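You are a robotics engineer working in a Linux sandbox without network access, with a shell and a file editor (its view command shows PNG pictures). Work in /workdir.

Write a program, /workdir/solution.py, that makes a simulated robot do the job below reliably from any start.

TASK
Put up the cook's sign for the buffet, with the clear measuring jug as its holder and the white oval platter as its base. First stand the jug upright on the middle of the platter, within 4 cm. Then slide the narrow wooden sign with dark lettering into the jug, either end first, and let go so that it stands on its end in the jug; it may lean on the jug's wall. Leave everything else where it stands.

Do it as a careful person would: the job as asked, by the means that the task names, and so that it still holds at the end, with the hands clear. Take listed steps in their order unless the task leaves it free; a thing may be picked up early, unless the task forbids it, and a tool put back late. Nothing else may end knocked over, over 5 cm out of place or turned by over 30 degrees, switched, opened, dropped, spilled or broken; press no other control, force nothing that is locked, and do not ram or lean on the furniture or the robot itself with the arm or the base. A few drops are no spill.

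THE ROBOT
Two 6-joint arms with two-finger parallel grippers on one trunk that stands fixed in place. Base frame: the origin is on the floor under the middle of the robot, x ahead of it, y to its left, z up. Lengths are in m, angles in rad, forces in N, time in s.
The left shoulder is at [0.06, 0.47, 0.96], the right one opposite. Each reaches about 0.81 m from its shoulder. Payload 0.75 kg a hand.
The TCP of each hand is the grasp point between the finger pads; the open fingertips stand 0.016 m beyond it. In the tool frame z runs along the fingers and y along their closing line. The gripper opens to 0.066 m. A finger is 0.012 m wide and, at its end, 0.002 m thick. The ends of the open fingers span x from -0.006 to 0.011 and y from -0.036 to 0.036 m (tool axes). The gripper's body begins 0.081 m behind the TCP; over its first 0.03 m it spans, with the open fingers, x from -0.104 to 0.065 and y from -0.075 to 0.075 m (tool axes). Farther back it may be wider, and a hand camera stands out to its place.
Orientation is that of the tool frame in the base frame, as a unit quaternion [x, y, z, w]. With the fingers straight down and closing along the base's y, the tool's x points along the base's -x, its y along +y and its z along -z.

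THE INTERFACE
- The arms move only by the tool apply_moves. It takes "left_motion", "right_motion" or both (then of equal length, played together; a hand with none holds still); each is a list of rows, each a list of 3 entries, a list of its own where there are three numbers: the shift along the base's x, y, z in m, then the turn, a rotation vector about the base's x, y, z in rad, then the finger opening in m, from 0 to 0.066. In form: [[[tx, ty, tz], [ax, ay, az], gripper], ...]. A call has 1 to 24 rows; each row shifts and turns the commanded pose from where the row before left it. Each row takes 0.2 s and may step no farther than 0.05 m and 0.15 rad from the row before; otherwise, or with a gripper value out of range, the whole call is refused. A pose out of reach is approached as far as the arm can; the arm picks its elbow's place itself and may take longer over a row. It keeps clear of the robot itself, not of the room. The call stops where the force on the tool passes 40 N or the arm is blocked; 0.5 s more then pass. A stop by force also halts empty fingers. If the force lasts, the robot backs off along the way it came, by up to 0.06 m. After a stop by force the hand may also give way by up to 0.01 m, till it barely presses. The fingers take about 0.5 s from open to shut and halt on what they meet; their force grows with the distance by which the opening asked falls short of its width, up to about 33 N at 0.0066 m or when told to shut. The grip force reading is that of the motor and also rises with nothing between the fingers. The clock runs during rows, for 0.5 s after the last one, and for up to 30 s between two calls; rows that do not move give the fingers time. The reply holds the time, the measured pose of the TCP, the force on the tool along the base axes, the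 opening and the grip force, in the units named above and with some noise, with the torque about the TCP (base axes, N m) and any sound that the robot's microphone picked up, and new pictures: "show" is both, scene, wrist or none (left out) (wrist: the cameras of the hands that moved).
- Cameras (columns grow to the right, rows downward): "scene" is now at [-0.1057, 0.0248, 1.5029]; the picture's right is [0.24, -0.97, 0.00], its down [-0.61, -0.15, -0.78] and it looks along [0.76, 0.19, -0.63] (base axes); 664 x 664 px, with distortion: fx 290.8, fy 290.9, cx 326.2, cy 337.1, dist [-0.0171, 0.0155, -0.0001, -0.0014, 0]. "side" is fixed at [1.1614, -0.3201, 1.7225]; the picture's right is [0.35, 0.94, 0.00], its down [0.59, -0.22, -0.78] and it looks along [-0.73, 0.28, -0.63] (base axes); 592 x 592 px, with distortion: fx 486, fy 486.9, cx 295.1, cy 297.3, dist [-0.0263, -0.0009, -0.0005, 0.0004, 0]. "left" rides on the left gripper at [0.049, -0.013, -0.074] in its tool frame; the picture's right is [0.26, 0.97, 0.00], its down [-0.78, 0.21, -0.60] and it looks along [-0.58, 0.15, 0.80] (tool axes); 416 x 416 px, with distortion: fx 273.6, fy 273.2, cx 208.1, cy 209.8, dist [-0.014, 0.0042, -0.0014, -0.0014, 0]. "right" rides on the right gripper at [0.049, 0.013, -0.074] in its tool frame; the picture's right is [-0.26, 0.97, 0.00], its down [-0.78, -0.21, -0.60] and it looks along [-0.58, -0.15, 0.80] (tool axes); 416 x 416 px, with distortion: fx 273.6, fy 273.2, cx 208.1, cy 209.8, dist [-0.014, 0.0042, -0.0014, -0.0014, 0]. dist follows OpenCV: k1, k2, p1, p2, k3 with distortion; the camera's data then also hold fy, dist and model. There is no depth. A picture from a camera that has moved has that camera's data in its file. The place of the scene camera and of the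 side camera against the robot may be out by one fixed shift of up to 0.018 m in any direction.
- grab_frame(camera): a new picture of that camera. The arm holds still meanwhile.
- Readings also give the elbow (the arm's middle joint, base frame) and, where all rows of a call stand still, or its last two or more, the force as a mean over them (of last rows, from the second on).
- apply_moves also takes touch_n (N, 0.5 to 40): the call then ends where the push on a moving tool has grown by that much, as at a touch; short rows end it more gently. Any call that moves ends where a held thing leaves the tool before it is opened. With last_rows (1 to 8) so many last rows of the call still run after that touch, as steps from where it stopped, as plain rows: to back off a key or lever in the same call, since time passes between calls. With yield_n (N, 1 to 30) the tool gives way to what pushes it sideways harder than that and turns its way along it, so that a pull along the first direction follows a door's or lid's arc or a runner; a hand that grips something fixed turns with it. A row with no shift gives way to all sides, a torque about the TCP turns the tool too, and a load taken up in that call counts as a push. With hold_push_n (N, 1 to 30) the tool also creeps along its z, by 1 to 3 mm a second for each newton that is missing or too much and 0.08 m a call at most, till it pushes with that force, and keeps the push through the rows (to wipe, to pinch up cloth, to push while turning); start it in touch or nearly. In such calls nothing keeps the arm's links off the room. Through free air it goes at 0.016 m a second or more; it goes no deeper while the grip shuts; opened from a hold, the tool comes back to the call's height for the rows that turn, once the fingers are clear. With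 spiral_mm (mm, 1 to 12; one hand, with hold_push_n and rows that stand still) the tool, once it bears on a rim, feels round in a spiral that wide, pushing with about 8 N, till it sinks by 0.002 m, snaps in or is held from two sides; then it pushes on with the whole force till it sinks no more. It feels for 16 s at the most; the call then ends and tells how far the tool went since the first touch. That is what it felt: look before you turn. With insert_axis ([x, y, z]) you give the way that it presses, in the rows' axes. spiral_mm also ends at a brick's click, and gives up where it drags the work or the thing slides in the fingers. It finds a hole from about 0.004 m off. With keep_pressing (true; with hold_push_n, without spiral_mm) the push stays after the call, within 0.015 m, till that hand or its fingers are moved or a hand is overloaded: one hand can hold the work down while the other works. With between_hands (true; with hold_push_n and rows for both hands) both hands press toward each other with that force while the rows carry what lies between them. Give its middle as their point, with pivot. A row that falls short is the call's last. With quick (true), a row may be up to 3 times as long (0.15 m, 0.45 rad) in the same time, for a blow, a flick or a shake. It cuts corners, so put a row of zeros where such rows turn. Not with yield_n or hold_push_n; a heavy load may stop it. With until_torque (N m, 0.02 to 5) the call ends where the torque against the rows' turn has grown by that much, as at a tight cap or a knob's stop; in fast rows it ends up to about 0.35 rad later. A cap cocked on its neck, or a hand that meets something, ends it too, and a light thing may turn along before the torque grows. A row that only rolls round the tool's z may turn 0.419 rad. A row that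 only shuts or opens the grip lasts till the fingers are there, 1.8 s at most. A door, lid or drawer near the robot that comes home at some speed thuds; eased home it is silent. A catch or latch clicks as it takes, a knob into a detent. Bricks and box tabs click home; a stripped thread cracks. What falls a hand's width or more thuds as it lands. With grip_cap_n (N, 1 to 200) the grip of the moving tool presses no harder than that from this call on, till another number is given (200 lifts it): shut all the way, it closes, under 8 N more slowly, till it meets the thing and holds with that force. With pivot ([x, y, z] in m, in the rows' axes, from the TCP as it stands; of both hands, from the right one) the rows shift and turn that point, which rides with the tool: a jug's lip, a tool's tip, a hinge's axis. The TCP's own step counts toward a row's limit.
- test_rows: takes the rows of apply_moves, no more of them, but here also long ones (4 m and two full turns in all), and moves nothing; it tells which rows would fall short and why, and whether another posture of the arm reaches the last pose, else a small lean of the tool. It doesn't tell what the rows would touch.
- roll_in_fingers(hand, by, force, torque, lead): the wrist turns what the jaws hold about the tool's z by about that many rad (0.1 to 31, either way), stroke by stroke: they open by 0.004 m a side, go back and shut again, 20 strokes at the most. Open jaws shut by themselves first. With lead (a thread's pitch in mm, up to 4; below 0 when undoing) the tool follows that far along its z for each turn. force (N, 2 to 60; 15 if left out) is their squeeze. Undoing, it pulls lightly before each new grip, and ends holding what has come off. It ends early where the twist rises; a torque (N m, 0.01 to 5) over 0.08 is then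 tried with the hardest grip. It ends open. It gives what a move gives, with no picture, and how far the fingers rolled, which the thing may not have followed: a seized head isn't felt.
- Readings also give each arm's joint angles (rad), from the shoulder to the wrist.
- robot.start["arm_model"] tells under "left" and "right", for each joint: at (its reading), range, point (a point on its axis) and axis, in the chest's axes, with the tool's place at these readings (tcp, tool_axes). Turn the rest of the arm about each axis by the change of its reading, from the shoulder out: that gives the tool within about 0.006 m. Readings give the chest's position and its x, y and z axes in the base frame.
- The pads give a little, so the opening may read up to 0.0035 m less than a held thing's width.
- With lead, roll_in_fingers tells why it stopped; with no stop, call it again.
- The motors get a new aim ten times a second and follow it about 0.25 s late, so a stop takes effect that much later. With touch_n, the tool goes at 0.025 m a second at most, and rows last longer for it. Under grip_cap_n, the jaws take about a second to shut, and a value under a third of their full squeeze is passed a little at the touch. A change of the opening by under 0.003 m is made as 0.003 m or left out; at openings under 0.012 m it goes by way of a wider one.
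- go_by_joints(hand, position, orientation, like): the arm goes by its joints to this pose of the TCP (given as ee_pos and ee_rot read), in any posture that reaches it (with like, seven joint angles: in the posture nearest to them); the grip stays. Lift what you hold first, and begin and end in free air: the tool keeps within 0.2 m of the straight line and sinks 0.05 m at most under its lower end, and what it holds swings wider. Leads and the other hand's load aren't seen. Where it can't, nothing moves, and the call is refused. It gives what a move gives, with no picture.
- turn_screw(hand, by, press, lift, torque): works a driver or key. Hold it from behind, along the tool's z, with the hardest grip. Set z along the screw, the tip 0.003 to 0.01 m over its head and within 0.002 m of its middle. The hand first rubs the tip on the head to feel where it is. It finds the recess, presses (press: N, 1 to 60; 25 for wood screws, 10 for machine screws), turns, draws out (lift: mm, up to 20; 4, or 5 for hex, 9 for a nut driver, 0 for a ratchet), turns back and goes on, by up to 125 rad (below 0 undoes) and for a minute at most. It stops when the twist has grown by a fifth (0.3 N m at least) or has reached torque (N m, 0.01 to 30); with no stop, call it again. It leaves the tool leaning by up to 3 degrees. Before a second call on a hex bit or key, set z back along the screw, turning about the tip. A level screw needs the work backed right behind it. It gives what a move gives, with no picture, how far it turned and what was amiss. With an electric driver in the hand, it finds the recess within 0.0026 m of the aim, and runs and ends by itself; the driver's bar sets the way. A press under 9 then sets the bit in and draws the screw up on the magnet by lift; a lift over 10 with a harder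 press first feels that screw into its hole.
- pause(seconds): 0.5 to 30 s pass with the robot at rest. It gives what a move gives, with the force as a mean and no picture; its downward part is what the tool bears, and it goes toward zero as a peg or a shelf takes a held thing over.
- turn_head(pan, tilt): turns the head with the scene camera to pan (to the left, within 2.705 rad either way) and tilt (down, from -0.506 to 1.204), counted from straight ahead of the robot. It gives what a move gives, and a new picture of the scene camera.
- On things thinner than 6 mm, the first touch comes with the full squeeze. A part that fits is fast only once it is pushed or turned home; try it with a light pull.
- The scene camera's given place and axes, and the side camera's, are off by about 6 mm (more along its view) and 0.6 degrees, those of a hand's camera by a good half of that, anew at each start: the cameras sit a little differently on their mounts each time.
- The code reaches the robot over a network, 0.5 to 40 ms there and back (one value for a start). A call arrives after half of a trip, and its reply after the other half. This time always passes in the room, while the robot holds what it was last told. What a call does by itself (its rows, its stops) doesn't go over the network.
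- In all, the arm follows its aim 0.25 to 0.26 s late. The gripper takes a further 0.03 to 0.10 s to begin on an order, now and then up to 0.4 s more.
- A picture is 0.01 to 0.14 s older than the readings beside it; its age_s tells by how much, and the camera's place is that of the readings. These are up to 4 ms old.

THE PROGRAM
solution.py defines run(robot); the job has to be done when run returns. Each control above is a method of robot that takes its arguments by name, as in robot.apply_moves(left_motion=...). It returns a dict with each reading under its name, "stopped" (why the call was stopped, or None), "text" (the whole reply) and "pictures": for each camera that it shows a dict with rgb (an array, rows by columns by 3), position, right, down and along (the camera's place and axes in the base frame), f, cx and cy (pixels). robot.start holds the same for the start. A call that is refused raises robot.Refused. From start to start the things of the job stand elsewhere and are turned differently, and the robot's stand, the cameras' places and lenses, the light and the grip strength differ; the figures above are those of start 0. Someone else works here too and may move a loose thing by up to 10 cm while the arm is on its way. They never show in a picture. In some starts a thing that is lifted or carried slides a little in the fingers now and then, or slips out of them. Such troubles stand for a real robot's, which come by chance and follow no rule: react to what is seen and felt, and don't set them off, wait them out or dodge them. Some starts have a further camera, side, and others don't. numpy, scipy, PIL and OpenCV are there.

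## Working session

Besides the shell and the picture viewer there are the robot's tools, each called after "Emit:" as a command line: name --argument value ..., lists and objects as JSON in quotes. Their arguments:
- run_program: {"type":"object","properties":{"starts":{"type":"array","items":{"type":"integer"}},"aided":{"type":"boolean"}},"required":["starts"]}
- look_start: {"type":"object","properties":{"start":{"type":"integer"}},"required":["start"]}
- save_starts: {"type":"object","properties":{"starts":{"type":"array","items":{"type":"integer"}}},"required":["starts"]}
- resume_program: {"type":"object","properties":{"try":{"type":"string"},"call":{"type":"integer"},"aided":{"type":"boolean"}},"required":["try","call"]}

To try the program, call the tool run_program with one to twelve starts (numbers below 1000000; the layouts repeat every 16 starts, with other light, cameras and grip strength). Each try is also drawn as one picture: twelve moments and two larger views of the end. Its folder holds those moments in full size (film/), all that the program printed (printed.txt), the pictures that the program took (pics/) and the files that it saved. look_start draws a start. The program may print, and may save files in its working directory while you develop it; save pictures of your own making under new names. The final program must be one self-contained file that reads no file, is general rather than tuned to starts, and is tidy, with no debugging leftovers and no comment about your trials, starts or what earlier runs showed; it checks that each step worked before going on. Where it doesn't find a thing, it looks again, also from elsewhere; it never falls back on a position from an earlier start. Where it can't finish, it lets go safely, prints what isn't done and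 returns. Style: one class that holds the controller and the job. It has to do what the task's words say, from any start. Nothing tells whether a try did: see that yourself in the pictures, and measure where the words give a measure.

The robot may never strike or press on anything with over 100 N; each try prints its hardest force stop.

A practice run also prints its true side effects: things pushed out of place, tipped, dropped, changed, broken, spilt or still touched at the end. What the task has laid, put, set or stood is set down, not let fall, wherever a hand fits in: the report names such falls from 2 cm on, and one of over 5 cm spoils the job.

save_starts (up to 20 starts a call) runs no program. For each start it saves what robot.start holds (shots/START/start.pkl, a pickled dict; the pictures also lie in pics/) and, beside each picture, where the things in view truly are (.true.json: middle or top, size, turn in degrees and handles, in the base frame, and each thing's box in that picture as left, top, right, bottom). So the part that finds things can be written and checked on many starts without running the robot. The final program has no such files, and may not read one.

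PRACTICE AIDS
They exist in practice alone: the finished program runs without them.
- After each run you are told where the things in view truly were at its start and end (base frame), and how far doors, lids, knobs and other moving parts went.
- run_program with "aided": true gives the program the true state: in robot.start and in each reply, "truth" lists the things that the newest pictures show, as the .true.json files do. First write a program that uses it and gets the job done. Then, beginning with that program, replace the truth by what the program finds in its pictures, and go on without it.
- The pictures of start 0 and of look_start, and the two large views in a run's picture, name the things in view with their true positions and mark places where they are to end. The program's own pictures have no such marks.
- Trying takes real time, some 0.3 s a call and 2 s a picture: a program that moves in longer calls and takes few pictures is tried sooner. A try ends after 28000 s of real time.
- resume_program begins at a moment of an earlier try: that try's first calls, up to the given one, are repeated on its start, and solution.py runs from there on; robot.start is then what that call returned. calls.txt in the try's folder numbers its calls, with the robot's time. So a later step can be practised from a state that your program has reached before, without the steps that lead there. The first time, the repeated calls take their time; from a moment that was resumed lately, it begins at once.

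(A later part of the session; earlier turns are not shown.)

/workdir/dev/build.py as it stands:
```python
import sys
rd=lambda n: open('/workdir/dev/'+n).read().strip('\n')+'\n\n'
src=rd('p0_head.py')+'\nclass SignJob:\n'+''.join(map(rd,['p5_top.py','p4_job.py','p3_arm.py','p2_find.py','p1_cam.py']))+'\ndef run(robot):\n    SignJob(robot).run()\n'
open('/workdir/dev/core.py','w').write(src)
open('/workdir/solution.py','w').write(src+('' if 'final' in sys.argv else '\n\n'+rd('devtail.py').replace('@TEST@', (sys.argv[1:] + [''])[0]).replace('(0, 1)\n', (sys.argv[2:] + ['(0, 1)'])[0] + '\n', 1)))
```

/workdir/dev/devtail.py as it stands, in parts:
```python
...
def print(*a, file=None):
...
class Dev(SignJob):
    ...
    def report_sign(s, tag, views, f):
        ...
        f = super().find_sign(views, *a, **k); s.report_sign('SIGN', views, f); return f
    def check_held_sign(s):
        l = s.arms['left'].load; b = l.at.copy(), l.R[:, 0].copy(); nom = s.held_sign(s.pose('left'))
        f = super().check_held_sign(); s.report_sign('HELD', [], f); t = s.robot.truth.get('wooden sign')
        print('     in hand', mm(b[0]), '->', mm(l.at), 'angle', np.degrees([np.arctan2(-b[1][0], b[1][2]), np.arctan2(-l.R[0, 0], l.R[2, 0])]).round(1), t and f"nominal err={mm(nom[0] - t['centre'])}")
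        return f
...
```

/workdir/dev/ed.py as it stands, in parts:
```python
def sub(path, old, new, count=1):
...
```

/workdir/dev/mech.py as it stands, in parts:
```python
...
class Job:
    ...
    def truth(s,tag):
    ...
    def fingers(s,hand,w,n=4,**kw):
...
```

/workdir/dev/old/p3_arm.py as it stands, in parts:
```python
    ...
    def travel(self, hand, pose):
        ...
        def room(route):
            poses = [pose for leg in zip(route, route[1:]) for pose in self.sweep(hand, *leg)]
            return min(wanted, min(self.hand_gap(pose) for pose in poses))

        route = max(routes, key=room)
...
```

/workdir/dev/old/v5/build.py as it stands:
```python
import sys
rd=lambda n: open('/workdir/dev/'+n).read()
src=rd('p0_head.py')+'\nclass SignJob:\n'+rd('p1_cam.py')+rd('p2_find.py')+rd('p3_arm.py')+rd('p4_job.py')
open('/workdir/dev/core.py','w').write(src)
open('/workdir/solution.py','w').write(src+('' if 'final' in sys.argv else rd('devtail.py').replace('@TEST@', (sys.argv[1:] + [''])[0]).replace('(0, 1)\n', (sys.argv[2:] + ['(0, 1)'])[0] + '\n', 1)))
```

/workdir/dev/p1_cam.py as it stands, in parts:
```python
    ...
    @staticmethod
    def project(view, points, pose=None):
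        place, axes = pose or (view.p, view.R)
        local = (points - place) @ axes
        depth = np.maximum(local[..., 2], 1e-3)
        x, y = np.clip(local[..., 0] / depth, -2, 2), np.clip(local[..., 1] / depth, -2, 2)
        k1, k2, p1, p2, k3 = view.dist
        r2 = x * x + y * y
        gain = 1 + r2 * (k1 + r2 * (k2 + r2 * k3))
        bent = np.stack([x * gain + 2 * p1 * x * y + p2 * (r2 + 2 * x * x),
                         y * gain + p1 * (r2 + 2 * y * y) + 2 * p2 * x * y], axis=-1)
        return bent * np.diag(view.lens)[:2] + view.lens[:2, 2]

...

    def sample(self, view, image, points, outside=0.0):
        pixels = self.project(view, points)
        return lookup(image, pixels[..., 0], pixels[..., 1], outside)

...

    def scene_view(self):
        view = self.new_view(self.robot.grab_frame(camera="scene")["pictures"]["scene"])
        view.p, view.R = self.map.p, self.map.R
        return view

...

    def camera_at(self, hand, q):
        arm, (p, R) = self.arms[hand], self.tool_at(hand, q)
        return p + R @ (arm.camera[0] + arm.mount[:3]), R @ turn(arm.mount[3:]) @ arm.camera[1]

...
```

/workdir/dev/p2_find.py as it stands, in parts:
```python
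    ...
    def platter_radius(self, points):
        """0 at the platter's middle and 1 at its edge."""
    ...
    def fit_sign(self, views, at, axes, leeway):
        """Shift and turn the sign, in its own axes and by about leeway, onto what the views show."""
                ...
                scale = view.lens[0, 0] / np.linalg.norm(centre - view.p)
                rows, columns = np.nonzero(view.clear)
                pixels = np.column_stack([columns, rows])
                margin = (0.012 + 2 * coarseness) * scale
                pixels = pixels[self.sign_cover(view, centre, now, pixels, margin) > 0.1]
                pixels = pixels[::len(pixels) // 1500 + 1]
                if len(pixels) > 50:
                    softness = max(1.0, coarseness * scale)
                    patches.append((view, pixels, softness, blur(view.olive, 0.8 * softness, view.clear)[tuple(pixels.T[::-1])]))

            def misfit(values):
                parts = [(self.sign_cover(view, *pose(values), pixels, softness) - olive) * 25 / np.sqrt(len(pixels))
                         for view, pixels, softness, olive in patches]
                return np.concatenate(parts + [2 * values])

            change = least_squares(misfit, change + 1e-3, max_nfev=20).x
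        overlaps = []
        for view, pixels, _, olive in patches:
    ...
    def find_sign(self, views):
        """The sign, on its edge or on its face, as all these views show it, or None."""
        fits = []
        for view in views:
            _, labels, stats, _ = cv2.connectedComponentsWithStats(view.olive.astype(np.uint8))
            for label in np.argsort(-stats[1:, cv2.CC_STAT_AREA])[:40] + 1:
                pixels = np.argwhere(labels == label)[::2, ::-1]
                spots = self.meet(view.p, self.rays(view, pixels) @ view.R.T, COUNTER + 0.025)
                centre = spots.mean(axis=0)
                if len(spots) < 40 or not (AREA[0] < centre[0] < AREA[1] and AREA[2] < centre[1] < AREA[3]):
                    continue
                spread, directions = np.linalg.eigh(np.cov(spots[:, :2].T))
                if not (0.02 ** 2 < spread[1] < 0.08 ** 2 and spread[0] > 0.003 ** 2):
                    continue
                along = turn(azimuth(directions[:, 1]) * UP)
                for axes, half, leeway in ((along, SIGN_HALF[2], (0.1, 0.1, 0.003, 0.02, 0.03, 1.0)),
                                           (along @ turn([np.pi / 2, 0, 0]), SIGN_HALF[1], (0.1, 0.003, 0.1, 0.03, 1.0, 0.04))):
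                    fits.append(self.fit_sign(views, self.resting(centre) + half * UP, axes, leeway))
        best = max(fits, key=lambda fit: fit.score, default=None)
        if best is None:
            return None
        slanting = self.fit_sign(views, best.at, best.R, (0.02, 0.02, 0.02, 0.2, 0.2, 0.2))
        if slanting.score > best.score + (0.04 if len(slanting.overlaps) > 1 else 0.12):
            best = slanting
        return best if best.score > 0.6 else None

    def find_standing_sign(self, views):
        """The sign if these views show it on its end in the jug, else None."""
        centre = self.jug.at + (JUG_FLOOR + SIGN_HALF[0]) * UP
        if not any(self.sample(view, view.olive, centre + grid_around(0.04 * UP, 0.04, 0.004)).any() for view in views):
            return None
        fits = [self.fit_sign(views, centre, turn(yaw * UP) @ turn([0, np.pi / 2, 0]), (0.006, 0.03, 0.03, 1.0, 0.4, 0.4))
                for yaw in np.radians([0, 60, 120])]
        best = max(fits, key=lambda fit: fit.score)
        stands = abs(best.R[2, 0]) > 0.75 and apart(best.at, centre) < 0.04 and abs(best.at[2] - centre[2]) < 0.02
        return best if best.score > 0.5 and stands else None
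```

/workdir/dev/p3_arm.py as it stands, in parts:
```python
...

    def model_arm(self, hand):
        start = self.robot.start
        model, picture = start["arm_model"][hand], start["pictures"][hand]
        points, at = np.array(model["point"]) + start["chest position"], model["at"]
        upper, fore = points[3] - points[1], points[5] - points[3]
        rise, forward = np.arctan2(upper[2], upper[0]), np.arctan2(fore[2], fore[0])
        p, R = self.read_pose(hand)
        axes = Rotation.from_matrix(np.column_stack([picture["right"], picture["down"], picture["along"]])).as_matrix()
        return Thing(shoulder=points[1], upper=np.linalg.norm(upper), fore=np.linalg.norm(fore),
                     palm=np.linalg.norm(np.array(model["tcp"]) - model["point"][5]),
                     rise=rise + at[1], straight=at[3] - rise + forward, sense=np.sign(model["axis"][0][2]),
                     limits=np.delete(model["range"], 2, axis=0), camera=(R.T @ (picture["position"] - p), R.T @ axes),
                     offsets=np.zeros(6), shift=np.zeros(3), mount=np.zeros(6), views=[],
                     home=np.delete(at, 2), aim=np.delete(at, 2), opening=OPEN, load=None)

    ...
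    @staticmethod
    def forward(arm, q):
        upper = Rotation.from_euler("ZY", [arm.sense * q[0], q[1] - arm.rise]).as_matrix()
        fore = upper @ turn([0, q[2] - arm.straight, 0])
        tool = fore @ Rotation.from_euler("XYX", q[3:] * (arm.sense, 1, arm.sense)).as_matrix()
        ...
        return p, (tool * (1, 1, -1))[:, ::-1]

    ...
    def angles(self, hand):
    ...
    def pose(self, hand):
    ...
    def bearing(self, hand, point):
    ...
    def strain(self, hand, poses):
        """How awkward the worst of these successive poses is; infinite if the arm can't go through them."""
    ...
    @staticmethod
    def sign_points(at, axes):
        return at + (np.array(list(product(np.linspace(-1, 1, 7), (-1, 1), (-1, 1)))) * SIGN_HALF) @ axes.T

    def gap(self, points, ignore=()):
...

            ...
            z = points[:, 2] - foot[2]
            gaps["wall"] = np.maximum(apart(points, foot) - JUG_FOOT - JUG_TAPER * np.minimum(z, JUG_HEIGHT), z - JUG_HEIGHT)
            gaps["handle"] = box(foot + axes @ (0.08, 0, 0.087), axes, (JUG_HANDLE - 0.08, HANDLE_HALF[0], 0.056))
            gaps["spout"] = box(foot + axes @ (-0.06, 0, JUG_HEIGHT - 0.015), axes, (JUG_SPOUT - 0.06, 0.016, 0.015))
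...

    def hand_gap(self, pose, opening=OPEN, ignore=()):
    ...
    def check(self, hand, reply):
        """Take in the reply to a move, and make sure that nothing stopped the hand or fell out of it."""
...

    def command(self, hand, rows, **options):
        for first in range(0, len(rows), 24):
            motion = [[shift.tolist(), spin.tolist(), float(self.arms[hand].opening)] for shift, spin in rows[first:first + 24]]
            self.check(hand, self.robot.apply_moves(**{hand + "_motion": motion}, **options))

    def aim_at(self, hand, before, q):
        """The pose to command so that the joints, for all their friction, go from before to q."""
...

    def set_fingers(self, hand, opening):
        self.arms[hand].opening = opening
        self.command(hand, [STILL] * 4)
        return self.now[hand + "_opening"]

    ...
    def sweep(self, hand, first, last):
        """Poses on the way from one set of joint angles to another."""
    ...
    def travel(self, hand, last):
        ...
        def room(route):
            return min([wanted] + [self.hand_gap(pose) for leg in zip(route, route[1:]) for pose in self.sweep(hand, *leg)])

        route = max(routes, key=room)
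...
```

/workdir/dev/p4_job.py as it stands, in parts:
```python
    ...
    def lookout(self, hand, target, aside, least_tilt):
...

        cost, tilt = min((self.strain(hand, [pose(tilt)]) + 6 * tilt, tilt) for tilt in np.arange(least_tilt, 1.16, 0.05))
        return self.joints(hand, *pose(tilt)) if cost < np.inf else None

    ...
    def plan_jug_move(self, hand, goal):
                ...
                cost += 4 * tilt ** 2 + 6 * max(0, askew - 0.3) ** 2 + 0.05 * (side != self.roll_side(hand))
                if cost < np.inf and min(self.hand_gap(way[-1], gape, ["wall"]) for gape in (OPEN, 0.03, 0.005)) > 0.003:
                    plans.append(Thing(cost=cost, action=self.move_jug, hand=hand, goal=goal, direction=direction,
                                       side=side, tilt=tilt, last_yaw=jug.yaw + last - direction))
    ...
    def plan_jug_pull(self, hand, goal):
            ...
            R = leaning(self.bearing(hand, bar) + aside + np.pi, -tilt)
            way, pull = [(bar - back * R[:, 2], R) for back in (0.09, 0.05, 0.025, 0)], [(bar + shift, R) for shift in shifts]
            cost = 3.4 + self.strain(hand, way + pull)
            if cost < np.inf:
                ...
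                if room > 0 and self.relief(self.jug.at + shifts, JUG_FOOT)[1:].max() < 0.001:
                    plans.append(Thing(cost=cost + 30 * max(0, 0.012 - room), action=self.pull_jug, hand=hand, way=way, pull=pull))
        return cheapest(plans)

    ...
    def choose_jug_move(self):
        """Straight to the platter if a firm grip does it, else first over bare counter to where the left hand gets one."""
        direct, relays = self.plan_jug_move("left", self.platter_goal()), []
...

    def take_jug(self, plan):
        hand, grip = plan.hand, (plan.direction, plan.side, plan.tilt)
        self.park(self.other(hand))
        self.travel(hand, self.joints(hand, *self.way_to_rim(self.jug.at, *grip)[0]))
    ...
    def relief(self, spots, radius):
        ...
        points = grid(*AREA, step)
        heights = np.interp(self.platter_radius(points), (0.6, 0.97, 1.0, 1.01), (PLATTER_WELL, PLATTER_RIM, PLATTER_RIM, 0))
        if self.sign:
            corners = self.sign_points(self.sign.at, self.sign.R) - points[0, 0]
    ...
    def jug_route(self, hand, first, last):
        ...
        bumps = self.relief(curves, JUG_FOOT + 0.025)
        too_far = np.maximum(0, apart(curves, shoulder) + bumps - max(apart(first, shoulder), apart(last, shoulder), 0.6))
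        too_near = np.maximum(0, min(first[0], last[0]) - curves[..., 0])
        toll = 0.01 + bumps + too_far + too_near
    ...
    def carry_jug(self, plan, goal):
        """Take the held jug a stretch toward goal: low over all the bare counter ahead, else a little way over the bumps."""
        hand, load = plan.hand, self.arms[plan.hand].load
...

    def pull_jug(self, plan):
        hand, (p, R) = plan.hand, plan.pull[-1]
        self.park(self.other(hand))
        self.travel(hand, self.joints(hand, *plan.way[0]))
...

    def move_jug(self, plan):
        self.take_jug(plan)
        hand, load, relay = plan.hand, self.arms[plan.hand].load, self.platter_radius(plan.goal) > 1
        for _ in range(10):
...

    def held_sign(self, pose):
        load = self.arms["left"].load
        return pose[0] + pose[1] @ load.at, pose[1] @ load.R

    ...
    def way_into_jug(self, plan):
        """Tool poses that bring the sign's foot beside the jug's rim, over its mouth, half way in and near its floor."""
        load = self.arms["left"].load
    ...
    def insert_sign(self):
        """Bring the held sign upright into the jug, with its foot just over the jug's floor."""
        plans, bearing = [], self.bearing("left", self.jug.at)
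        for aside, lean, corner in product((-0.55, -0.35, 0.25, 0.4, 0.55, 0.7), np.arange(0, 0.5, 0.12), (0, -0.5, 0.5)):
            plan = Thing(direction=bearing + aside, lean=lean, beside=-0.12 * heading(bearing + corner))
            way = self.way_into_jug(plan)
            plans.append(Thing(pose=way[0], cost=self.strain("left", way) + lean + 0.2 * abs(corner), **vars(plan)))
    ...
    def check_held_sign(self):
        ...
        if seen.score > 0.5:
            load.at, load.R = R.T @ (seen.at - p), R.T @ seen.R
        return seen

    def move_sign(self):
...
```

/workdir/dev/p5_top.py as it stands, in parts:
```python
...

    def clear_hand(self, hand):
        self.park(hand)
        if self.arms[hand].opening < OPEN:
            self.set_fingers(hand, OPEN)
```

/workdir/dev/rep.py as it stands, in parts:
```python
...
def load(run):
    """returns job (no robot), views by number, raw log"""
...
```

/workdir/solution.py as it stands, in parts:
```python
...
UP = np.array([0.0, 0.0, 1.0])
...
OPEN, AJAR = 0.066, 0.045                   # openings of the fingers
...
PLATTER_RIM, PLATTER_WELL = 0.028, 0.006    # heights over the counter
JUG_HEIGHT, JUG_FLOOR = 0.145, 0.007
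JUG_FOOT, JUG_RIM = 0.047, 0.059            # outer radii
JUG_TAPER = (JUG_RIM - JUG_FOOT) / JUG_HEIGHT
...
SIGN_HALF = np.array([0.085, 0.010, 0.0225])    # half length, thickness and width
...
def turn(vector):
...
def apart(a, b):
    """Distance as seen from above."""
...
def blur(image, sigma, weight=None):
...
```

```bash
cd /workdir/dev && mkdir -p old/v6 && cp p*.py devtail.py old/v6/ && python3 - <<'EOF'
from ed import sub
f='p4_job.py'
sub(f,'''        cost, tilt = min((self.strain(hand, [pose(tilt)]) + 6 * tilt, tilt) for tilt in np.arange(least_tilt, 1.16, 0.05))
''','''        tilts = np.arange(least_tilt, 1.16, 0.05)
        cost, tilt = min((self.strain(hand, [pose(tilt)]) + 6 * tilt, tilt) for tilt in tilts)
''')
sub(f,'''                if cost < np.inf and min(self.hand_gap(way[-1], gape, ["wall"]) for gape in (OPEN, 0.03, 0.005)) > 0.003:
''','''                gaps = (self.hand_gap(way[-1], opening, ["wall"]) for opening in (OPEN, 0.03, 0.005))
                if cost < np.inf and min(gaps) > 0.003:
''')
sub(f,'''            way, pull = [(bar - back * R[:, 2], R) for back in (0.09, 0.05, 0.025, 0)], [(bar + shift, R) for shift in shifts]
''','''            way = [(bar - back * R[:, 2], R) for back in (0.09, 0.05, 0.025, 0)]
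            pull = [(bar + shift, R) for shift in shifts]
''')
sub(f,'''                    plans.append(Thing(cost=cost + 30 * max(0, 0.012 - room), action=self.pull_jug, hand=hand, way=way, pull=pull))
''','''                    cost += 30 * max(0, 0.012 - room)
                    plans.append(Thing(cost=cost, action=self.pull_jug, hand=hand, way=way, pull=pull))
''')
sub(f,'''"""Straight to the platter if a firm grip does it, else first over bare counter to where the left hand gets one."""''',
'''"""Straight to the platter if a firm grip does it, else first to a spot where the left hand gets one."""''')
sub(f,'''        heights = np.interp(self.platter_radius(points), (0.6, 0.97, 1.0, 1.01), (PLATTER_WELL, PLATTER_RIM, PLATTER_RIM, 0))
''','''        profile = (0.6, 0.97, 1.0, 1.01), (PLATTER_WELL, PLATTER_RIM, PLATTER_RIM, 0)
        heights = np.interp(self.platter_radius(points), *profile)
''')
sub(f,'''        too_far = np.maximum(0, apart(curves, shoulder) + bumps - max(apart(first, shoulder), apart(last, shoulder), 0.6))
''','''        stretch = max(apart(first, shoulder), apart(last, shoulder), 0.6)
        too_far = np.maximum(0, apart(curves, shoulder) + bumps - stretch)
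''')
sub(f,'''"""Take the held jug a stretch toward goal: low over all the bare counter ahead, else a little way over the bumps."""''',
'''"""Take the held jug toward goal: low over all the bare counter ahead, else a little way over the bumps."""''')
sub(f,'''"""Tool poses that bring the sign's foot beside the jug's rim, over its mouth, half way in and near its floor."""''',
'''"""Poses that bring the sign's foot beside the jug's rim, over its mouth, half way in and near its floor."""''')
sub(f,'''        plans, bearing = [], self.bearing("left", self.jug.at)
        for aside, lean, corner in product((-0.55, -0.35, 0.25, 0.4, 0.55, 0.7), np.arange(0, 0.5, 0.12), (0, -0.5, 0.5)):
''','''        plans, bearing = [], self.bearing("left", self.jug.at)
        asides, leans = (-0.55, -0.35, 0.25, 0.4, 0.55, 0.7), np.arange(0, 0.5, 0.12)
        for aside, lean, corner in product(asides, leans, (0, -0.5, 0.5)):
''')
sub(f,'''    def take_jug(self, plan):
''','''    def take_jug(self, plan):
        """Pinch the jug's rim as planned, and make sure that it is between the fingers."""
''')
sub(f,'''    def pull_jug(self, plan):
''','''    def pull_jug(self, plan):
        """Grip the jug's handle, draw the jug along the counter, and let go."""
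''')
sub(f,'''    def move_jug(self, plan):
''','''    def move_jug(self, plan):
        """Take the jug, carry it to the planned spot or the platter's middle, set it down and draw back."""
''')
sub(f,'''    def held_sign(self, pose):
''','''    def held_sign(self, pose):
        """Middle and axes of the held sign with the left hand at this pose."""
''')
sub(f,'''            load.at, load.R = R.T @ (seen.at - p), R.T @ seen.R
        return seen
''','''            load.at, load.R = R.T @ (seen.at - p), R.T @ seen.R
''')
f='p3_arm.py'
sub(f,'''            gaps["wall"] = np.maximum(apart(points, foot) - JUG_FOOT - JUG_TAPER * np.minimum(z, JUG_HEIGHT), z - JUG_HEIGHT)
''','''            wall = JUG_FOOT + JUG_TAPER * np.minimum(z, JUG_HEIGHT)
            gaps["wall"] = np.maximum(apart(points, foot) - wall, z - JUG_HEIGHT)
''')
sub(f,'''    def command(self, hand, rows, **options):
        for first in range(0, len(rows), 24):
            motion = [[shift.tolist(), spin.tolist(), float(self.arms[hand].opening)] for shift, spin in rows[first:first + 24]]
            self.check(hand, self.robot.apply_moves(**{hand + "_motion": motion}, **options))
''','''    def command(self, hand, rows, **options):
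        """Send these (shift, turn) rows to the arm, in as many calls as they need."""
        motion = [[shift.tolist(), spin.tolist(), float(self.arms[hand].opening)] for shift, spin in rows]
        for first in range(0, len(motion), 24):
            self.check(hand, self.robot.apply_moves(**{hand + "_motion": motion[first:first + 24]}, **options))
''')
sub(f,'''            return min([wanted] + [self.hand_gap(pose) for leg in zip(route, route[1:]) for pose in self.sweep(hand, *leg)])
''','''            poses = [pose for leg in zip(route, route[1:]) for pose in self.sweep(hand, *leg)]
            return min([wanted] + [self.hand_gap(pose) for pose in poses])
''')
sub(f,'''    def model_arm(self, hand):
''','''    def model_arm(self, hand):
        """The arm's build, as the robot tells it, and its state."""
''')
sub(f,'''    def forward(arm, q):
''','''    def forward(arm, q):
        """The tool pose for six joint angles."""
''')
sub(f,'''    def sign_points(at, axes):
''','''    def sign_points(at, axes):
        """Points along the four long edges of a sign at this pose."""
''')
sub(f,'''    def set_fingers(self, hand, opening):
''','''    def set_fingers(self, hand, opening):
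        """Open or shut the fingers. Returns the opening at which they come to rest."""
''')
f='p2_find.py'
sub(f,'''                    patches.append((view, pixels, softness, blur(view.olive, 0.8 * softness, view.clear)[tuple(pixels.T[::-1])]))
''','''                    olive = blur(view.olive, 0.8 * softness, view.clear)[tuple(pixels.T[::-1])]
                    patches.append((view, pixels, softness, olive))
''')
sub(f,'''                for axes, half, leeway in ((along, SIGN_HALF[2], (0.1, 0.1, 0.003, 0.02, 0.03, 1.0)),
                                           (along @ turn([np.pi / 2, 0, 0]), SIGN_HALF[1], (0.1, 0.003, 0.1, 0.03, 1.0, 0.04))):
''','''                on_edge = along, SIGN_HALF[2], (0.1, 0.1, 0.003, 0.02, 0.03, 1.0)
                on_face = along @ turn([np.pi / 2, 0, 0]), SIGN_HALF[1], (0.1, 0.003, 0.1, 0.03, 1.0, 0.04)
                for axes, half, leeway in (on_edge, on_face):
''')
sub(f,'''        fits = [self.fit_sign(views, centre, turn(yaw * UP) @ turn([0, np.pi / 2, 0]), (0.006, 0.03, 0.03, 1.0, 0.4, 0.4))
                for yaw in np.radians([0, 60, 120])]
''','''        on_end, leeway = turn([0, np.pi / 2, 0]), (0.006, 0.03, 0.03, 1.0, 0.4, 0.4)
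        fits = [self.fit_sign(views, centre, turn(yaw * UP) @ on_end, leeway) for yaw in np.radians([0, 60, 120])]
''')
f='p1_cam.py'
sub(f,'''    def project(view, points, pose=None):
''','''    def project(view, points, pose=None):
        """The pixels at which the view shows these points."""
''')
sub(f,'''    def sample(self, view, image, points, outside=0.0):
''','''    def sample(self, view, image, points, outside=0.0):
        """What an image made from the view holds where it shows these points."""
''')
sub(f,'''    def scene_view(self):
''','''    def scene_view(self):
        """A new picture of the scene camera, which stays where it was for the map."""
''')
sub(f,'''    def camera_at(self, hand, q):
''','''    def camera_at(self, hand, q):
        """Where the hand's camera truly is when the joints read q."""
''')
f='p5_top.py'
sub(f,'''    def clear_hand(self, hand):
''','''    def clear_hand(self, hand):
        """Park the hand, and open it."""
''')
f='devtail.py'
sub(f,'''        f = super().check_held_sign(); s.report_sign('HELD', [], f); t = s.robot.truth.get('wooden sign')
''','''        super().check_held_sign(); f = s.last_fit; s.report_sign('HELD', [], f); t = s.robot.truth.get('wooden sign')
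''')
sub(f,'''    def check_held_sign(s):
''','''    def fit_sign(s, *a):
        s.last_fit = super().fit_sign(*a); return s.last_fit
    def check_held_sign(s):
''')
EOF
awk 'length>120 {print FILENAME": "FNR": "length}' p*.py; python3 build.py final; python3 - <<'EOF'
import ast,re
src=open('/workdir/solution.py').read()
t=ast.parse(src)
# unused module names / methods / attributes
names=[n.name for n in ast.walk(t) if isinstance(n,ast.FunctionDef)]
for n in t.body:
    if isinstance(n,ast.Assign):
        for x in ast.walk(n.targets[0]):
            if isinstance(x,ast.Name): names.append(x.id)
for n in sorted(set(names)):
    c=len(re.findall(r'\b'+n+r'\b',src))
    if c<2: print('unused',n)
# unused locals
for fn in ast.walk(t):
    if isinstance(fn,ast.FunctionDef):
        st={x.id for x in ast.walk(fn) if isinstance(x,ast.Name) and isinstance(x.ctx,ast.Store)}|{a.arg for a in fn.args.args}
        ld={x.id for x in ast.walk(fn) if isinstance(x,ast.Name) and isinstance(x.ctx,ast.Load)}
        u=st-ld-{'_','self'}
        if u: print(fn.name,u)
# keyword fields never read
kw={k.arg for c in ast.walk(t) if isinstance(c,ast.Call) and getattr(c.func,'id','')=='Thing' for k in c.keywords if k.arg}
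rd={x.attr for x in ast.walk(t) if isinstance(x,ast.Attribute) and isinstance(x.ctx,ast.Load)}
print('fields unread',kw-rd)
print([n.name for n in ast.walk(t) if isinstance(n,ast.FunctionDef) and not ast.get_docstring(n)])
EOF
wc -l ../solution.py
```

```text
unused __init__
fields unread set()
['turn', 'turn_vector', 'azimuth', 'grid_around', 'blur', 'morph', 'lookup', 'run', '__init__', 'read_pose', 'angles', 'pose', 'bearing', 'hand_gap', 'other', 'parked', 'park', 'pose', 'strain', 'box', 'room', 'mean', 'flat', 'fit', 'pose', 'poses', 'misfit', 'misfit', 'misfit', 'misfit']
1337 ../solution.py
```

```bash
cd /workdir && cat dev/t39.py | head -60; timeout 500 python3 dev/t39.py 5 30 | tail -8
```

```text
# planning on random arrangements in the range of the layouts
from t30 import *
import collections,copy
ST=[(0,0),(0,0),(-.1,-.1),(.05,-.05),(-.05,-.05),(-.05,-.05),(0,.05),(0,0),(0,-.05),(-.05,.05),(0,-.1),(-.1,-.2),(0,0),(-.1,-.1),(-.05,-.15),(-.1,-.1)]
rng=np.random.default_rng(int(sys.argv[1])); res=collections.Counter(); jobs=[make(s) for s in range(16)]
for n in range(int(sys.argv[2])):
    s=rng.integers(16); job=copy.copy(jobs[s]); o=np.array(ST[s]); L,R_=job.arms['left'].shoulder,job.arms['right'].shoulder
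    while True:
        job.platter=Thing(at=np.append(o+rng.uniform((.57,.27),(.67,.41)),COUNTER+PLATTER_WELL),yaw=np.radians(rng.uniform(78,102))); job.jug=job.sign=None
        sign=Thing(at=np.append(o+rng.uniform((.36,.17),(.48,.39)),COUNTER+0.0225),R=turn(np.radians(rng.uniform(55,125))*UP))
        jug=Thing(at=np.append(o+rng.uniform((.41,-.14),(.64,.05)),COUNTER),yaw=rng.uniform(-np.pi,np.pi))
        if job.gap(job.sign_points(sign.at,sign.R),['counter'])<0.015: continue
        job.sign=sign
        if job.gap(np.array([jug.at+r*heading(a) for a in np.arange(0,6.3,.3) for r in [0.06]]+[jug.at+0.1*heading(jug.yaw)])+0.01*UP,['counter'])<0.02: continue
        if apart(job.platter.at,L)<0.67 and min(apart(jug.at,L),apart(jug.at,R_))<0.71: break
    job.jug=jug; job.sign_home=sign; txt=[]; worst=[0]; cur=[None]
    desc=f"{s} P{job.platter.at[:2].round(2)} J{jug.at[:2].round(2)} {np.degrees(jug.yaw):.0f} dl={apart(jug.at,L):.2f} dr={apart(jug.at,R_):.2f} S{sign.at[:2].round(2)}"
    def glide(hand,poses,*a):
        cur[0]=poses[-1]; arm=job.arms[hand]
        for p in poses:
            q=job.joints(hand,*p); room=np.minimum(q-arm.limits[:,0],arm.limits[:,1]-q).min()
            if room<0.05 or q[2]-arm.straight<0.25 or q[4]<0.12: worst.append((hand[0],arm.load and arm.load.name,round(room,2),round(q[2]-arm.straight,2),round(q[4],2)))
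    job.glide=job.reach=glide; job.watch_platter=job.put_down=lambda h:None; job.sag=lambda h:0; job.check_held_sign=job.check_jug_stayed=lambda:None; job.pose=lambda h:cur[0]
    def take(plan): job.arms[plan.hand].load=Thing(name='jug',trail=[],at=job.jug.at,direction=plan.direction,handle=job.jug.yaw-plan.direction)
    job.take_jug=take
    try:
        for rnd in range(5):
            plan=job.choose_jug_move()
            if hasattr(plan,'pull'): job.jug.at=job.jug.at+plan.pull[-1][0]-plan.pull[0][0]; txt.append(plan.hand[0]+'pull'); continue
            job.move_jug(plan); txt.append(f"{plan.hand[0]}{np.degrees(plan.tilt):.0f}")
            if job.jug_offset()<0.031: break
        else: raise RuntimeError('loop')
        plan=job.plan_sign_grip(job.sign,True)
        if plan is None: raise RuntimeError('no end grip')
        grip,width=job.sign_grip(job.sign,plan); p,R=grip; cur[0]=grip
        job.arms['left'].load=Thing(name='sign',trail=[grip],at=R.T@(sign.at-p)*(1,0,1),R=R.T@sign.R*(-plan.end,-plan.end,1)); job.sign=None
        job.lift_sign(); job.insert_sign(); out='ok' if len(worst)==1 else 'tight'
    except RuntimeError as e: out=str(e)
    res[out]+=1; res['moves%d'%len(txt)]+=1; res['tilt>=45']+=any(t[1:].isdigit() and int(t[1:])>=45 for t in txt)
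    if out!='ok' or len(txt)>3: print(desc,txt,out,worst[1:2],flush=True)
print(res)
Counter({'ok': 30, 'moves2': 21, 'moves3': 6, 'moves1': 3, 'tilt>=45': 2})
```

```bash
cd /workdir && python3 dev/build.py final && python3 -c "import ast;ast.parse(open('solution.py').read())" && wc -l solution.py && grep -n "truth\|open(\|pickle" solution.py; tail -5 solution.py; md5sum solution.py; ls runs | tail -3
```

```text
1337 solution.py
        misfit(least_squares(misfit, start + 1e-3, loss="soft_l1", f_scale=2, max_nfev=15).x)


def run(robot):
    SignJob(robot).run()
eb28e03dfcc4fcff40d9f8ca9b406dc1  solution.py
024_start141
024_start142
024_start143
```

Emit:
run_program --starts '[1008,1009,1010,1011,1012,1013,1014,1015]' --aided false

```text
start 1008: the program ran to its end; ended at 156 s after 114 calls; force stops 0; side effects: none; picture: runs/025_start1008/film.png
truly, at the start (base frame, m): measuring jug middle [0.527, -0.018, 0.982], turned -97.0 degrees; serving platter middle [0.62, 0.32, 0.924], turned -90.0 degrees; wooden sign middle [0.429, 0.228, 0.932], turned 113.0 degrees; dial middle [0.67, -0.41, 0.958], turned to 0.0 degrees (shut 0.0, open 355.0); kitchen timer middle [0.67, -0.41, 0.927], turned -105.0 degrees
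truly, at the end (base frame, m): measuring jug middle [0.621, 0.31, 0.989], turned -63.0 degrees; serving platter middle [0.62, 0.32, 0.924], turned -90.0 degrees; wooden sign middle [0.609, 0.322, 1.005], turned -89.0 degrees; dial middle [0.67, -0.41, 0.958], turned to 0.0 degrees (shut 0.0, open 355.0); kitchen timer middle [0.67, -0.41, 0.927], turned -105.0 degrees
truly, parts that move: dial turns from 0 (shut) to 355 (open) degrees: 0 at the start, 0 to 0 on the way, 0 at the end; pan unit drawer slides from 0 (shut) to 495 (open) mm: 0 at the start, 0 to 0 on the way, 0 at the end; top linen unit drawer slides from 0 (shut) to 495 (open) mm: 0 at the start, 0 to 0 on the way, 0 at the end; ketchup bottle flip lid turns from 0 (shut) to 150 (open) degrees: -0 at the start, -0 to -0 on the way, -0 at the end; tongs lock ring slides from 0 (shut) to 13 (open) mm: -0 at the start, -0 to -0 on the way, -0 at the end; second linen unit drawer slides from 0 (shut) to 495 (open) mm: 0 at the start, 0 to 0 on the way, 0 at the end; heat dial turns from 0 (shut) to 220 (open) degrees: 40 at the start, 40 to 40 on the way, 40 at the end
Done.

start 1009: the program ran to its end; ended at 143 s after 107 calls; force stops 0; side effects: none; picture: runs/025_start1009/film.png
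truly, at the start (base frame, m): measuring jug middle [0.429, 0.027, 0.982], turned -16.0 degrees; serving platter middle [0.62, 0.32, 0.924], turned -90.0 degrees; wooden sign middle [0.389, 0.325, 0.932], turned 110.0 degrees; dial middle [0.67, -0.41, 0.958], turned to 0.0 degrees (shut 0.0, open 355.0); kitchen timer middle [0.67, -0.41, 0.927], turned -105.0 degrees
truly, at the end (base frame, m): measuring jug middle [0.625, 0.32, 0.989], turned 31.0 degrees; serving platter middle [0.62, 0.32, 0.924], turned -90.0 degrees; wooden sign middle [0.614, 0.31, 1.005], turned 18.0 degrees; dial middle [0.67, -0.41, 0.958], turned to 0.0 degrees (shut 0.0, open 355.0); kitchen timer middle [0.67, -0.41, 0.927], turned -105.0 degrees
truly, parts that move: dial turns from 0 (shut) to 355 (open) degrees: 0 at the start, 0 to 0 on the way, 0 at the end; top linen unit drawer slides from 0 (shut) to 495 (open) mm: 0 at the start, 0 to 0 on the way, 0 at the end; tongs lock ring slides from 0 (shut) to 13 (open) mm: -0 at the start, -0 to -0 on the way, -0 at the end; pan unit drawer slides from 0 (shut) to 495 (open) mm: 0 at the start, 0 to 0 on the way, 0 at the end; heat dial turns from 0 (shut) to 220 (open) degrees: 40 at the start, 40 to 40 on the way, 40 at the end
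Trouble: the jug has slid in the fingers
Done.

start 1010: the program ran to its end; ended at 197 s after 138 calls; force stops 0; side effects: none; picture: runs/025_start1010/film.png
truly, at the start (base frame, m): measuring jug middle [0.535, -0.098, 0.982], turned -111.0 degrees; serving platter middle [0.52, 0.22, 0.924], turned -90.0 degrees; wooden sign middle [0.294, 0.249, 0.932], turned -118.0 degrees; dial middle [0.57, -0.51, 0.958], turned to 0.0 degrees (shut 0.0, open 355.0); kitchen timer middle [0.57, -0.51, 0.927], turned -105.0 degrees; sauce bowl middle [0.59, -0.3, 0.933], turned -90.0 degrees; sauce spoon middle [0.61, -0.4, 0.919], turned 3.0 degrees; green tomato slice middle [0.6, 0.659, 0.92], turned 98.0 degrees; pan unit drawer middle [0.506, 0.37, 0.786], slid to 0.0 (shut 0.0, open 0.495)
truly, at the end (base frame, m): measuring jug middle [0.522, 0.207, 0.989], turned -82.0 degrees; serving platter middle [0.52, 0.22, 0.924], turned -90.0 degrees; wooden sign middle [0.522, 0.224, 1.005], turned 109.0 degrees; dial middle [0.57, -0.51, 0.958], turned to 0.0 degrees (shut 0.0, open 355.0); kitchen timer middle [0.57, -0.51, 0.927], turned -105.0 degrees; sauce bowl middle [0.59, -0.3, 0.933], turned -90.0 degrees; sauce spoon middle [0.61, -0.4, 0.919], turned 3.0 degrees; green tomato slice middle [0.6, 0.659, 0.92], turned 98.0 degrees; pan unit drawer middle [0.506, 0.37, 0.786], slid to 0.0 (shut 0.0, open 0.495)
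truly, parts that move: dial turns from 0 (shut) to 355 (open) degrees: 0 at the start, 0 to 0 on the way, 0 at the end; pan unit drawer slides from 0 (shut) to 495 (open) mm: 0 at the start, 0 to 0 on the way, 0 at the end; ketchup bottle flip lid turns from 0 (shut) to 150 (open) degrees: -0 at the start, -0 to -0 on the way, -0 at the end; top linen unit drawer slides from 0 (shut) to 495 (open) mm: 0 at the start, 0 to 0 on the way, 0 at the end; tongs lock ring slides from 0 (shut) to 13 (open) mm: -0 at the start, -0 to -0 on the way, -0 at the end; heat dial turns from 0 (shut) to 220 (open) degrees: 40 at the start, 40 to 40 on the way, 40 at the end; second linen unit drawer slides from 0 (shut) to 495 (open) mm: 0 at the start, 0 to 0 on the way, 0 at the end
Trouble: the jug has slid in the fingers
Done.

start 1011: the program ran to its end; ended at 161 s after 114 calls; force stops 0; side effects: none; picture: runs/025_start1011/film.png
truly, at the start (base frame, m): measuring jug middle [0.47, -0.159, 0.982], turned -131.0 degrees; serving platter middle [0.68, 0.285, 0.924], turned -86.0 degrees; wooden sign middle [0.448, 0.137, 0.932], turned 93.0 degrees
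truly, at the end (base frame, m): measuring jug middle [0.665, 0.272, 0.989], turned -73.0 degrees; serving platter middle [0.68, 0.285, 0.924], turned -86.0 degrees; wooden sign middle [0.659, 0.285, 1.005], turned -80.0 degrees
truly, parts that move: dial turns from 0 (shut) to 355 (open) degrees: 0 at the start, 0 to 0 on the way, 0 at the end; top linen unit drawer slides from 0 (shut) to 495 (open) mm: 0 at the start, 0 to 0 on the way, 0 at the end; tongs lock ring slides from 0 (shut) to 13 (open) mm: -0 at the start, -0 to -0 on the way, -0 at the end; pan unit drawer slides from 0 (shut) to 495 (open) mm: 0 at the start, 0 to 0 on the way, 0 at the end; heat dial turns from 0 (shut) to 220 (open) degrees: 40 at the start, 40 to 40 on the way, 40 at the end
Done.

start 1012: the program ran to its end; ended at 225 s after 157 calls; force stops 0; side effects: none; picture: runs/025_start1012/film.png
truly, at the start (base frame, m): measuring jug middle [0.55, -0.008, 0.982], turned 66.0 degrees; serving platter middle [0.551, 0.352, 0.924], turned 100.0 degrees; wooden sign middle [0.359, 0.186, 0.932], turned 89.0 degrees; dial middle [0.62, -0.46, 0.958], turned to 0.0 degrees (shut 0.0, open 355.0); kitchen timer middle [0.62, -0.46, 0.927], turned -105.0 degrees
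truly, at the end (base frame, m): measuring jug middle [0.55, 0.357, 0.989], turned 118.0 degrees; serving platter middle [0.551, 0.352, 0.924], turned 100.0 degrees; wooden sign middle [0.552, 0.341, 1.005], turned 142.0 degrees; dial middle [0.62, -0.46, 0.958], turned to 0.0 degrees (shut 0.0, open 355.0); kitchen timer middle [0.62, -0.46, 0.927], turned -105.0 degrees
truly, parts that move: dial turns from 0 (shut) to 355 (open) degrees: 0 at the start, 0 to 0 on the way, 0 at the end; ketchup bottle flip lid turns from 0 (shut) to 150 (open) degrees: -0 at the start, -0 to -0 on the way, -0 at the end; top linen unit drawer slides from 0 (shut) to 495 (open) mm: 0 at the start, 0 to 0 on the way, 0 at the end; tongs lock ring slides from 0 (shut) to 13 (open) mm: -0 at the start, -0 to -0 on the way, -0 at the end; heat dial turns from 0 (shut) to 220 (open) degrees: 40 at the start, 40 to 40 on the way, 40 at the end; second linen unit drawer slides from 0 (shut) to 495 (open) mm: 0 at the start, 0 to 0 on the way, 0 at the end; pan unit drawer slides from 0 (shut) to 495 (open) mm: 0 at the start, 0 to 0 on the way, 0 at the end
Trouble: the jug has slid in the fingers
Done.

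start 1013: the program ran to its end; ended at 158 s after 116 calls; force stops 0; side effects: none; picture: runs/025_start1013/film.png
truly, at the start (base frame, m): measuring jug middle [0.406, -0.117, 0.982], turned -117.0 degrees; serving platter middle [0.578, 0.336, 0.924], turned 97.0 degrees; wooden sign middle [0.358, 0.196, 0.932], turned -62.0 degrees; dial middle [0.62, -0.46, 0.958], turned to 0.0 degrees (shut 0.0, open 355.0); kitchen timer middle [0.62, -0.46, 0.927], turned -105.0 degrees
truly, at the end (base frame, m): measuring jug middle [0.587, 0.324, 0.989], turned -69.0 degrees; serving platter middle [0.578, 0.336, 0.924], turned 97.0 degrees; wooden sign middle [0.582, 0.336, 1.005], turned 110.0 degrees; dial middle [0.62, -0.46, 0.958], turned to 0.0 degrees (shut 0.0, open 355.0); kitchen timer middle [0.62, -0.46, 0.927], turned -105.0 degrees
truly, parts that move: dial turns from 0 (shut) to 355 (open) degrees: 0 at the start, 0 to 0 on the way, 0 at the end; top linen unit drawer slides from 0 (shut) to 495 (open) mm: 0 at the start, 0 to 0 on the way, 0 at the end; tongs lock ring slides from 0 (shut) to 13 (open) mm: -0 at the start, -0 to -0 on the way, -0 at the end; pan unit drawer slides from 0 (shut) to 495 (open) mm: 0 at the start, 0 to 0 on the way, 0 at the end; heat dial turns from 0 (shut) to 220 (open) degrees: 40 at the start, 40 to 40 on the way, 40 at the end
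Done.

start 1014: the program ran to its end; ended at 162 s after 119 calls; force stops 0; side effects: none; picture: runs/025_start1014/film.png
truly, at the start (base frame, m): measuring jug middle [0.452, -0.03, 0.982], turned 45.0 degrees; serving platter middle [0.579, 0.335, 0.924], turned 94.0 degrees; wooden sign middle [0.377, 0.349, 0.932], turned -117.0 degrees; dial middle [0.67, -0.36, 0.958], turned to 0.0 degrees (shut 0.0, open 355.0); kitchen timer middle [0.67, -0.36, 0.927], turned -105.0 degrees
truly, at the end (base frame, m): measuring jug middle [0.579, 0.335, 0.989], turned 100.0 degrees; serving platter middle [0.579, 0.335, 0.924], turned 94.0 degrees; wooden sign middle [0.577, 0.319, 1.005], turned 121.0 degrees; dial middle [0.67, -0.36, 0.958], turned to 0.0 degrees (shut 0.0, open 355.0)
truly, parts that move: dial turns from 0 (shut) to 355 (open) degrees: 0 at the start, 0 to 0 on the way, 0 at the end; top linen unit drawer slides from 0 (shut) to 495 (open) mm: 0 at the start, 0 to 0 on the way, 0 at the end; tongs lock ring slides from 0 (shut) to 13 (open) mm: -0 at the start, -0 to -0 on the way, -0 at the end; second linen unit drawer slides from 0 (shut) to 495 (open) mm: 0 at the start, 0 to 0 on the way, 0 at the end; ketchup bottle flip lid turns from 0 (shut) to 150 (open) degrees: -0 at the start, -0 to -0 on the way, -0 at the end; pan unit drawer slides from 0 (shut) to 495 (open) mm: 0 at the start, 0 to 0 on the way, 0 at the end; heat dial turns from 0 (shut) to 220 (open) degrees: 40 at the start, 40 to 40 on the way, 40 at the end
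Done.

start 1015: the program ran to its end; ended at 142 s after 105 calls; force stops 0; side effects: none; picture: runs/025_start1015/film.png
truly, at the start (base frame, m): measuring jug middle [0.574, 0.002, 0.982], turned 42.0 degrees; serving platter middle [0.604, 0.323, 0.924], turned 81.0 degrees; wooden sign middle [0.381, 0.374, 0.932], turned 81.0 degrees; dial middle [0.67, -0.41, 0.958], turned to 0.0 degrees (shut 0.0, open 355.0); kitchen timer middle [0.67, -0.41, 0.927], turned -105.0 degrees
truly, at the end (base frame, m): measuring jug middle [0.615, 0.332, 0.989], turned 45.0 degrees; serving platter middle [0.604, 0.323, 0.924], turned 81.0 degrees; wooden sign middle [0.602, 0.322, 1.005], turned 54.0 degrees; dial middle [0.67, -0.41, 0.958], turned to 0.0 degrees (shut 0.0, open 355.0); kitchen timer middle [0.67, -0.41, 0.927], turned -105.0 degrees
truly, parts that move: dial turns from 0 (shut) to 355 (open) degrees: 0 at the start, 0 to 0 on the way, 0 at the end; ketchup bottle flip lid turns from 0 (shut) to 150 (open) degrees: -0 at the start, -0 to -0 on the way, -0 at the end; top linen unit drawer slides from 0 (shut) to 495 (open) mm: 0 at the start, 0 to 0 on the way, 0 at the end; tongs lock ring slides from 0 (shut) to 13 (open) mm: -0 at the start, -0 to -0 on the way, -0 at the end; pan unit drawer slides from 0 (shut) to 495 (open) mm: 0 at the start, 0 to 0 on the way, 0 at the end; heat dial turns from 0 (shut) to 220 (open) degrees: 40 at the start, 40 to 40 on the way, 40 at the end; second linen unit drawer slides from 0 (shut) to 495 (open) mm: 0 at the start, 0 to 0 on the way, 0 at the end
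Done.
```

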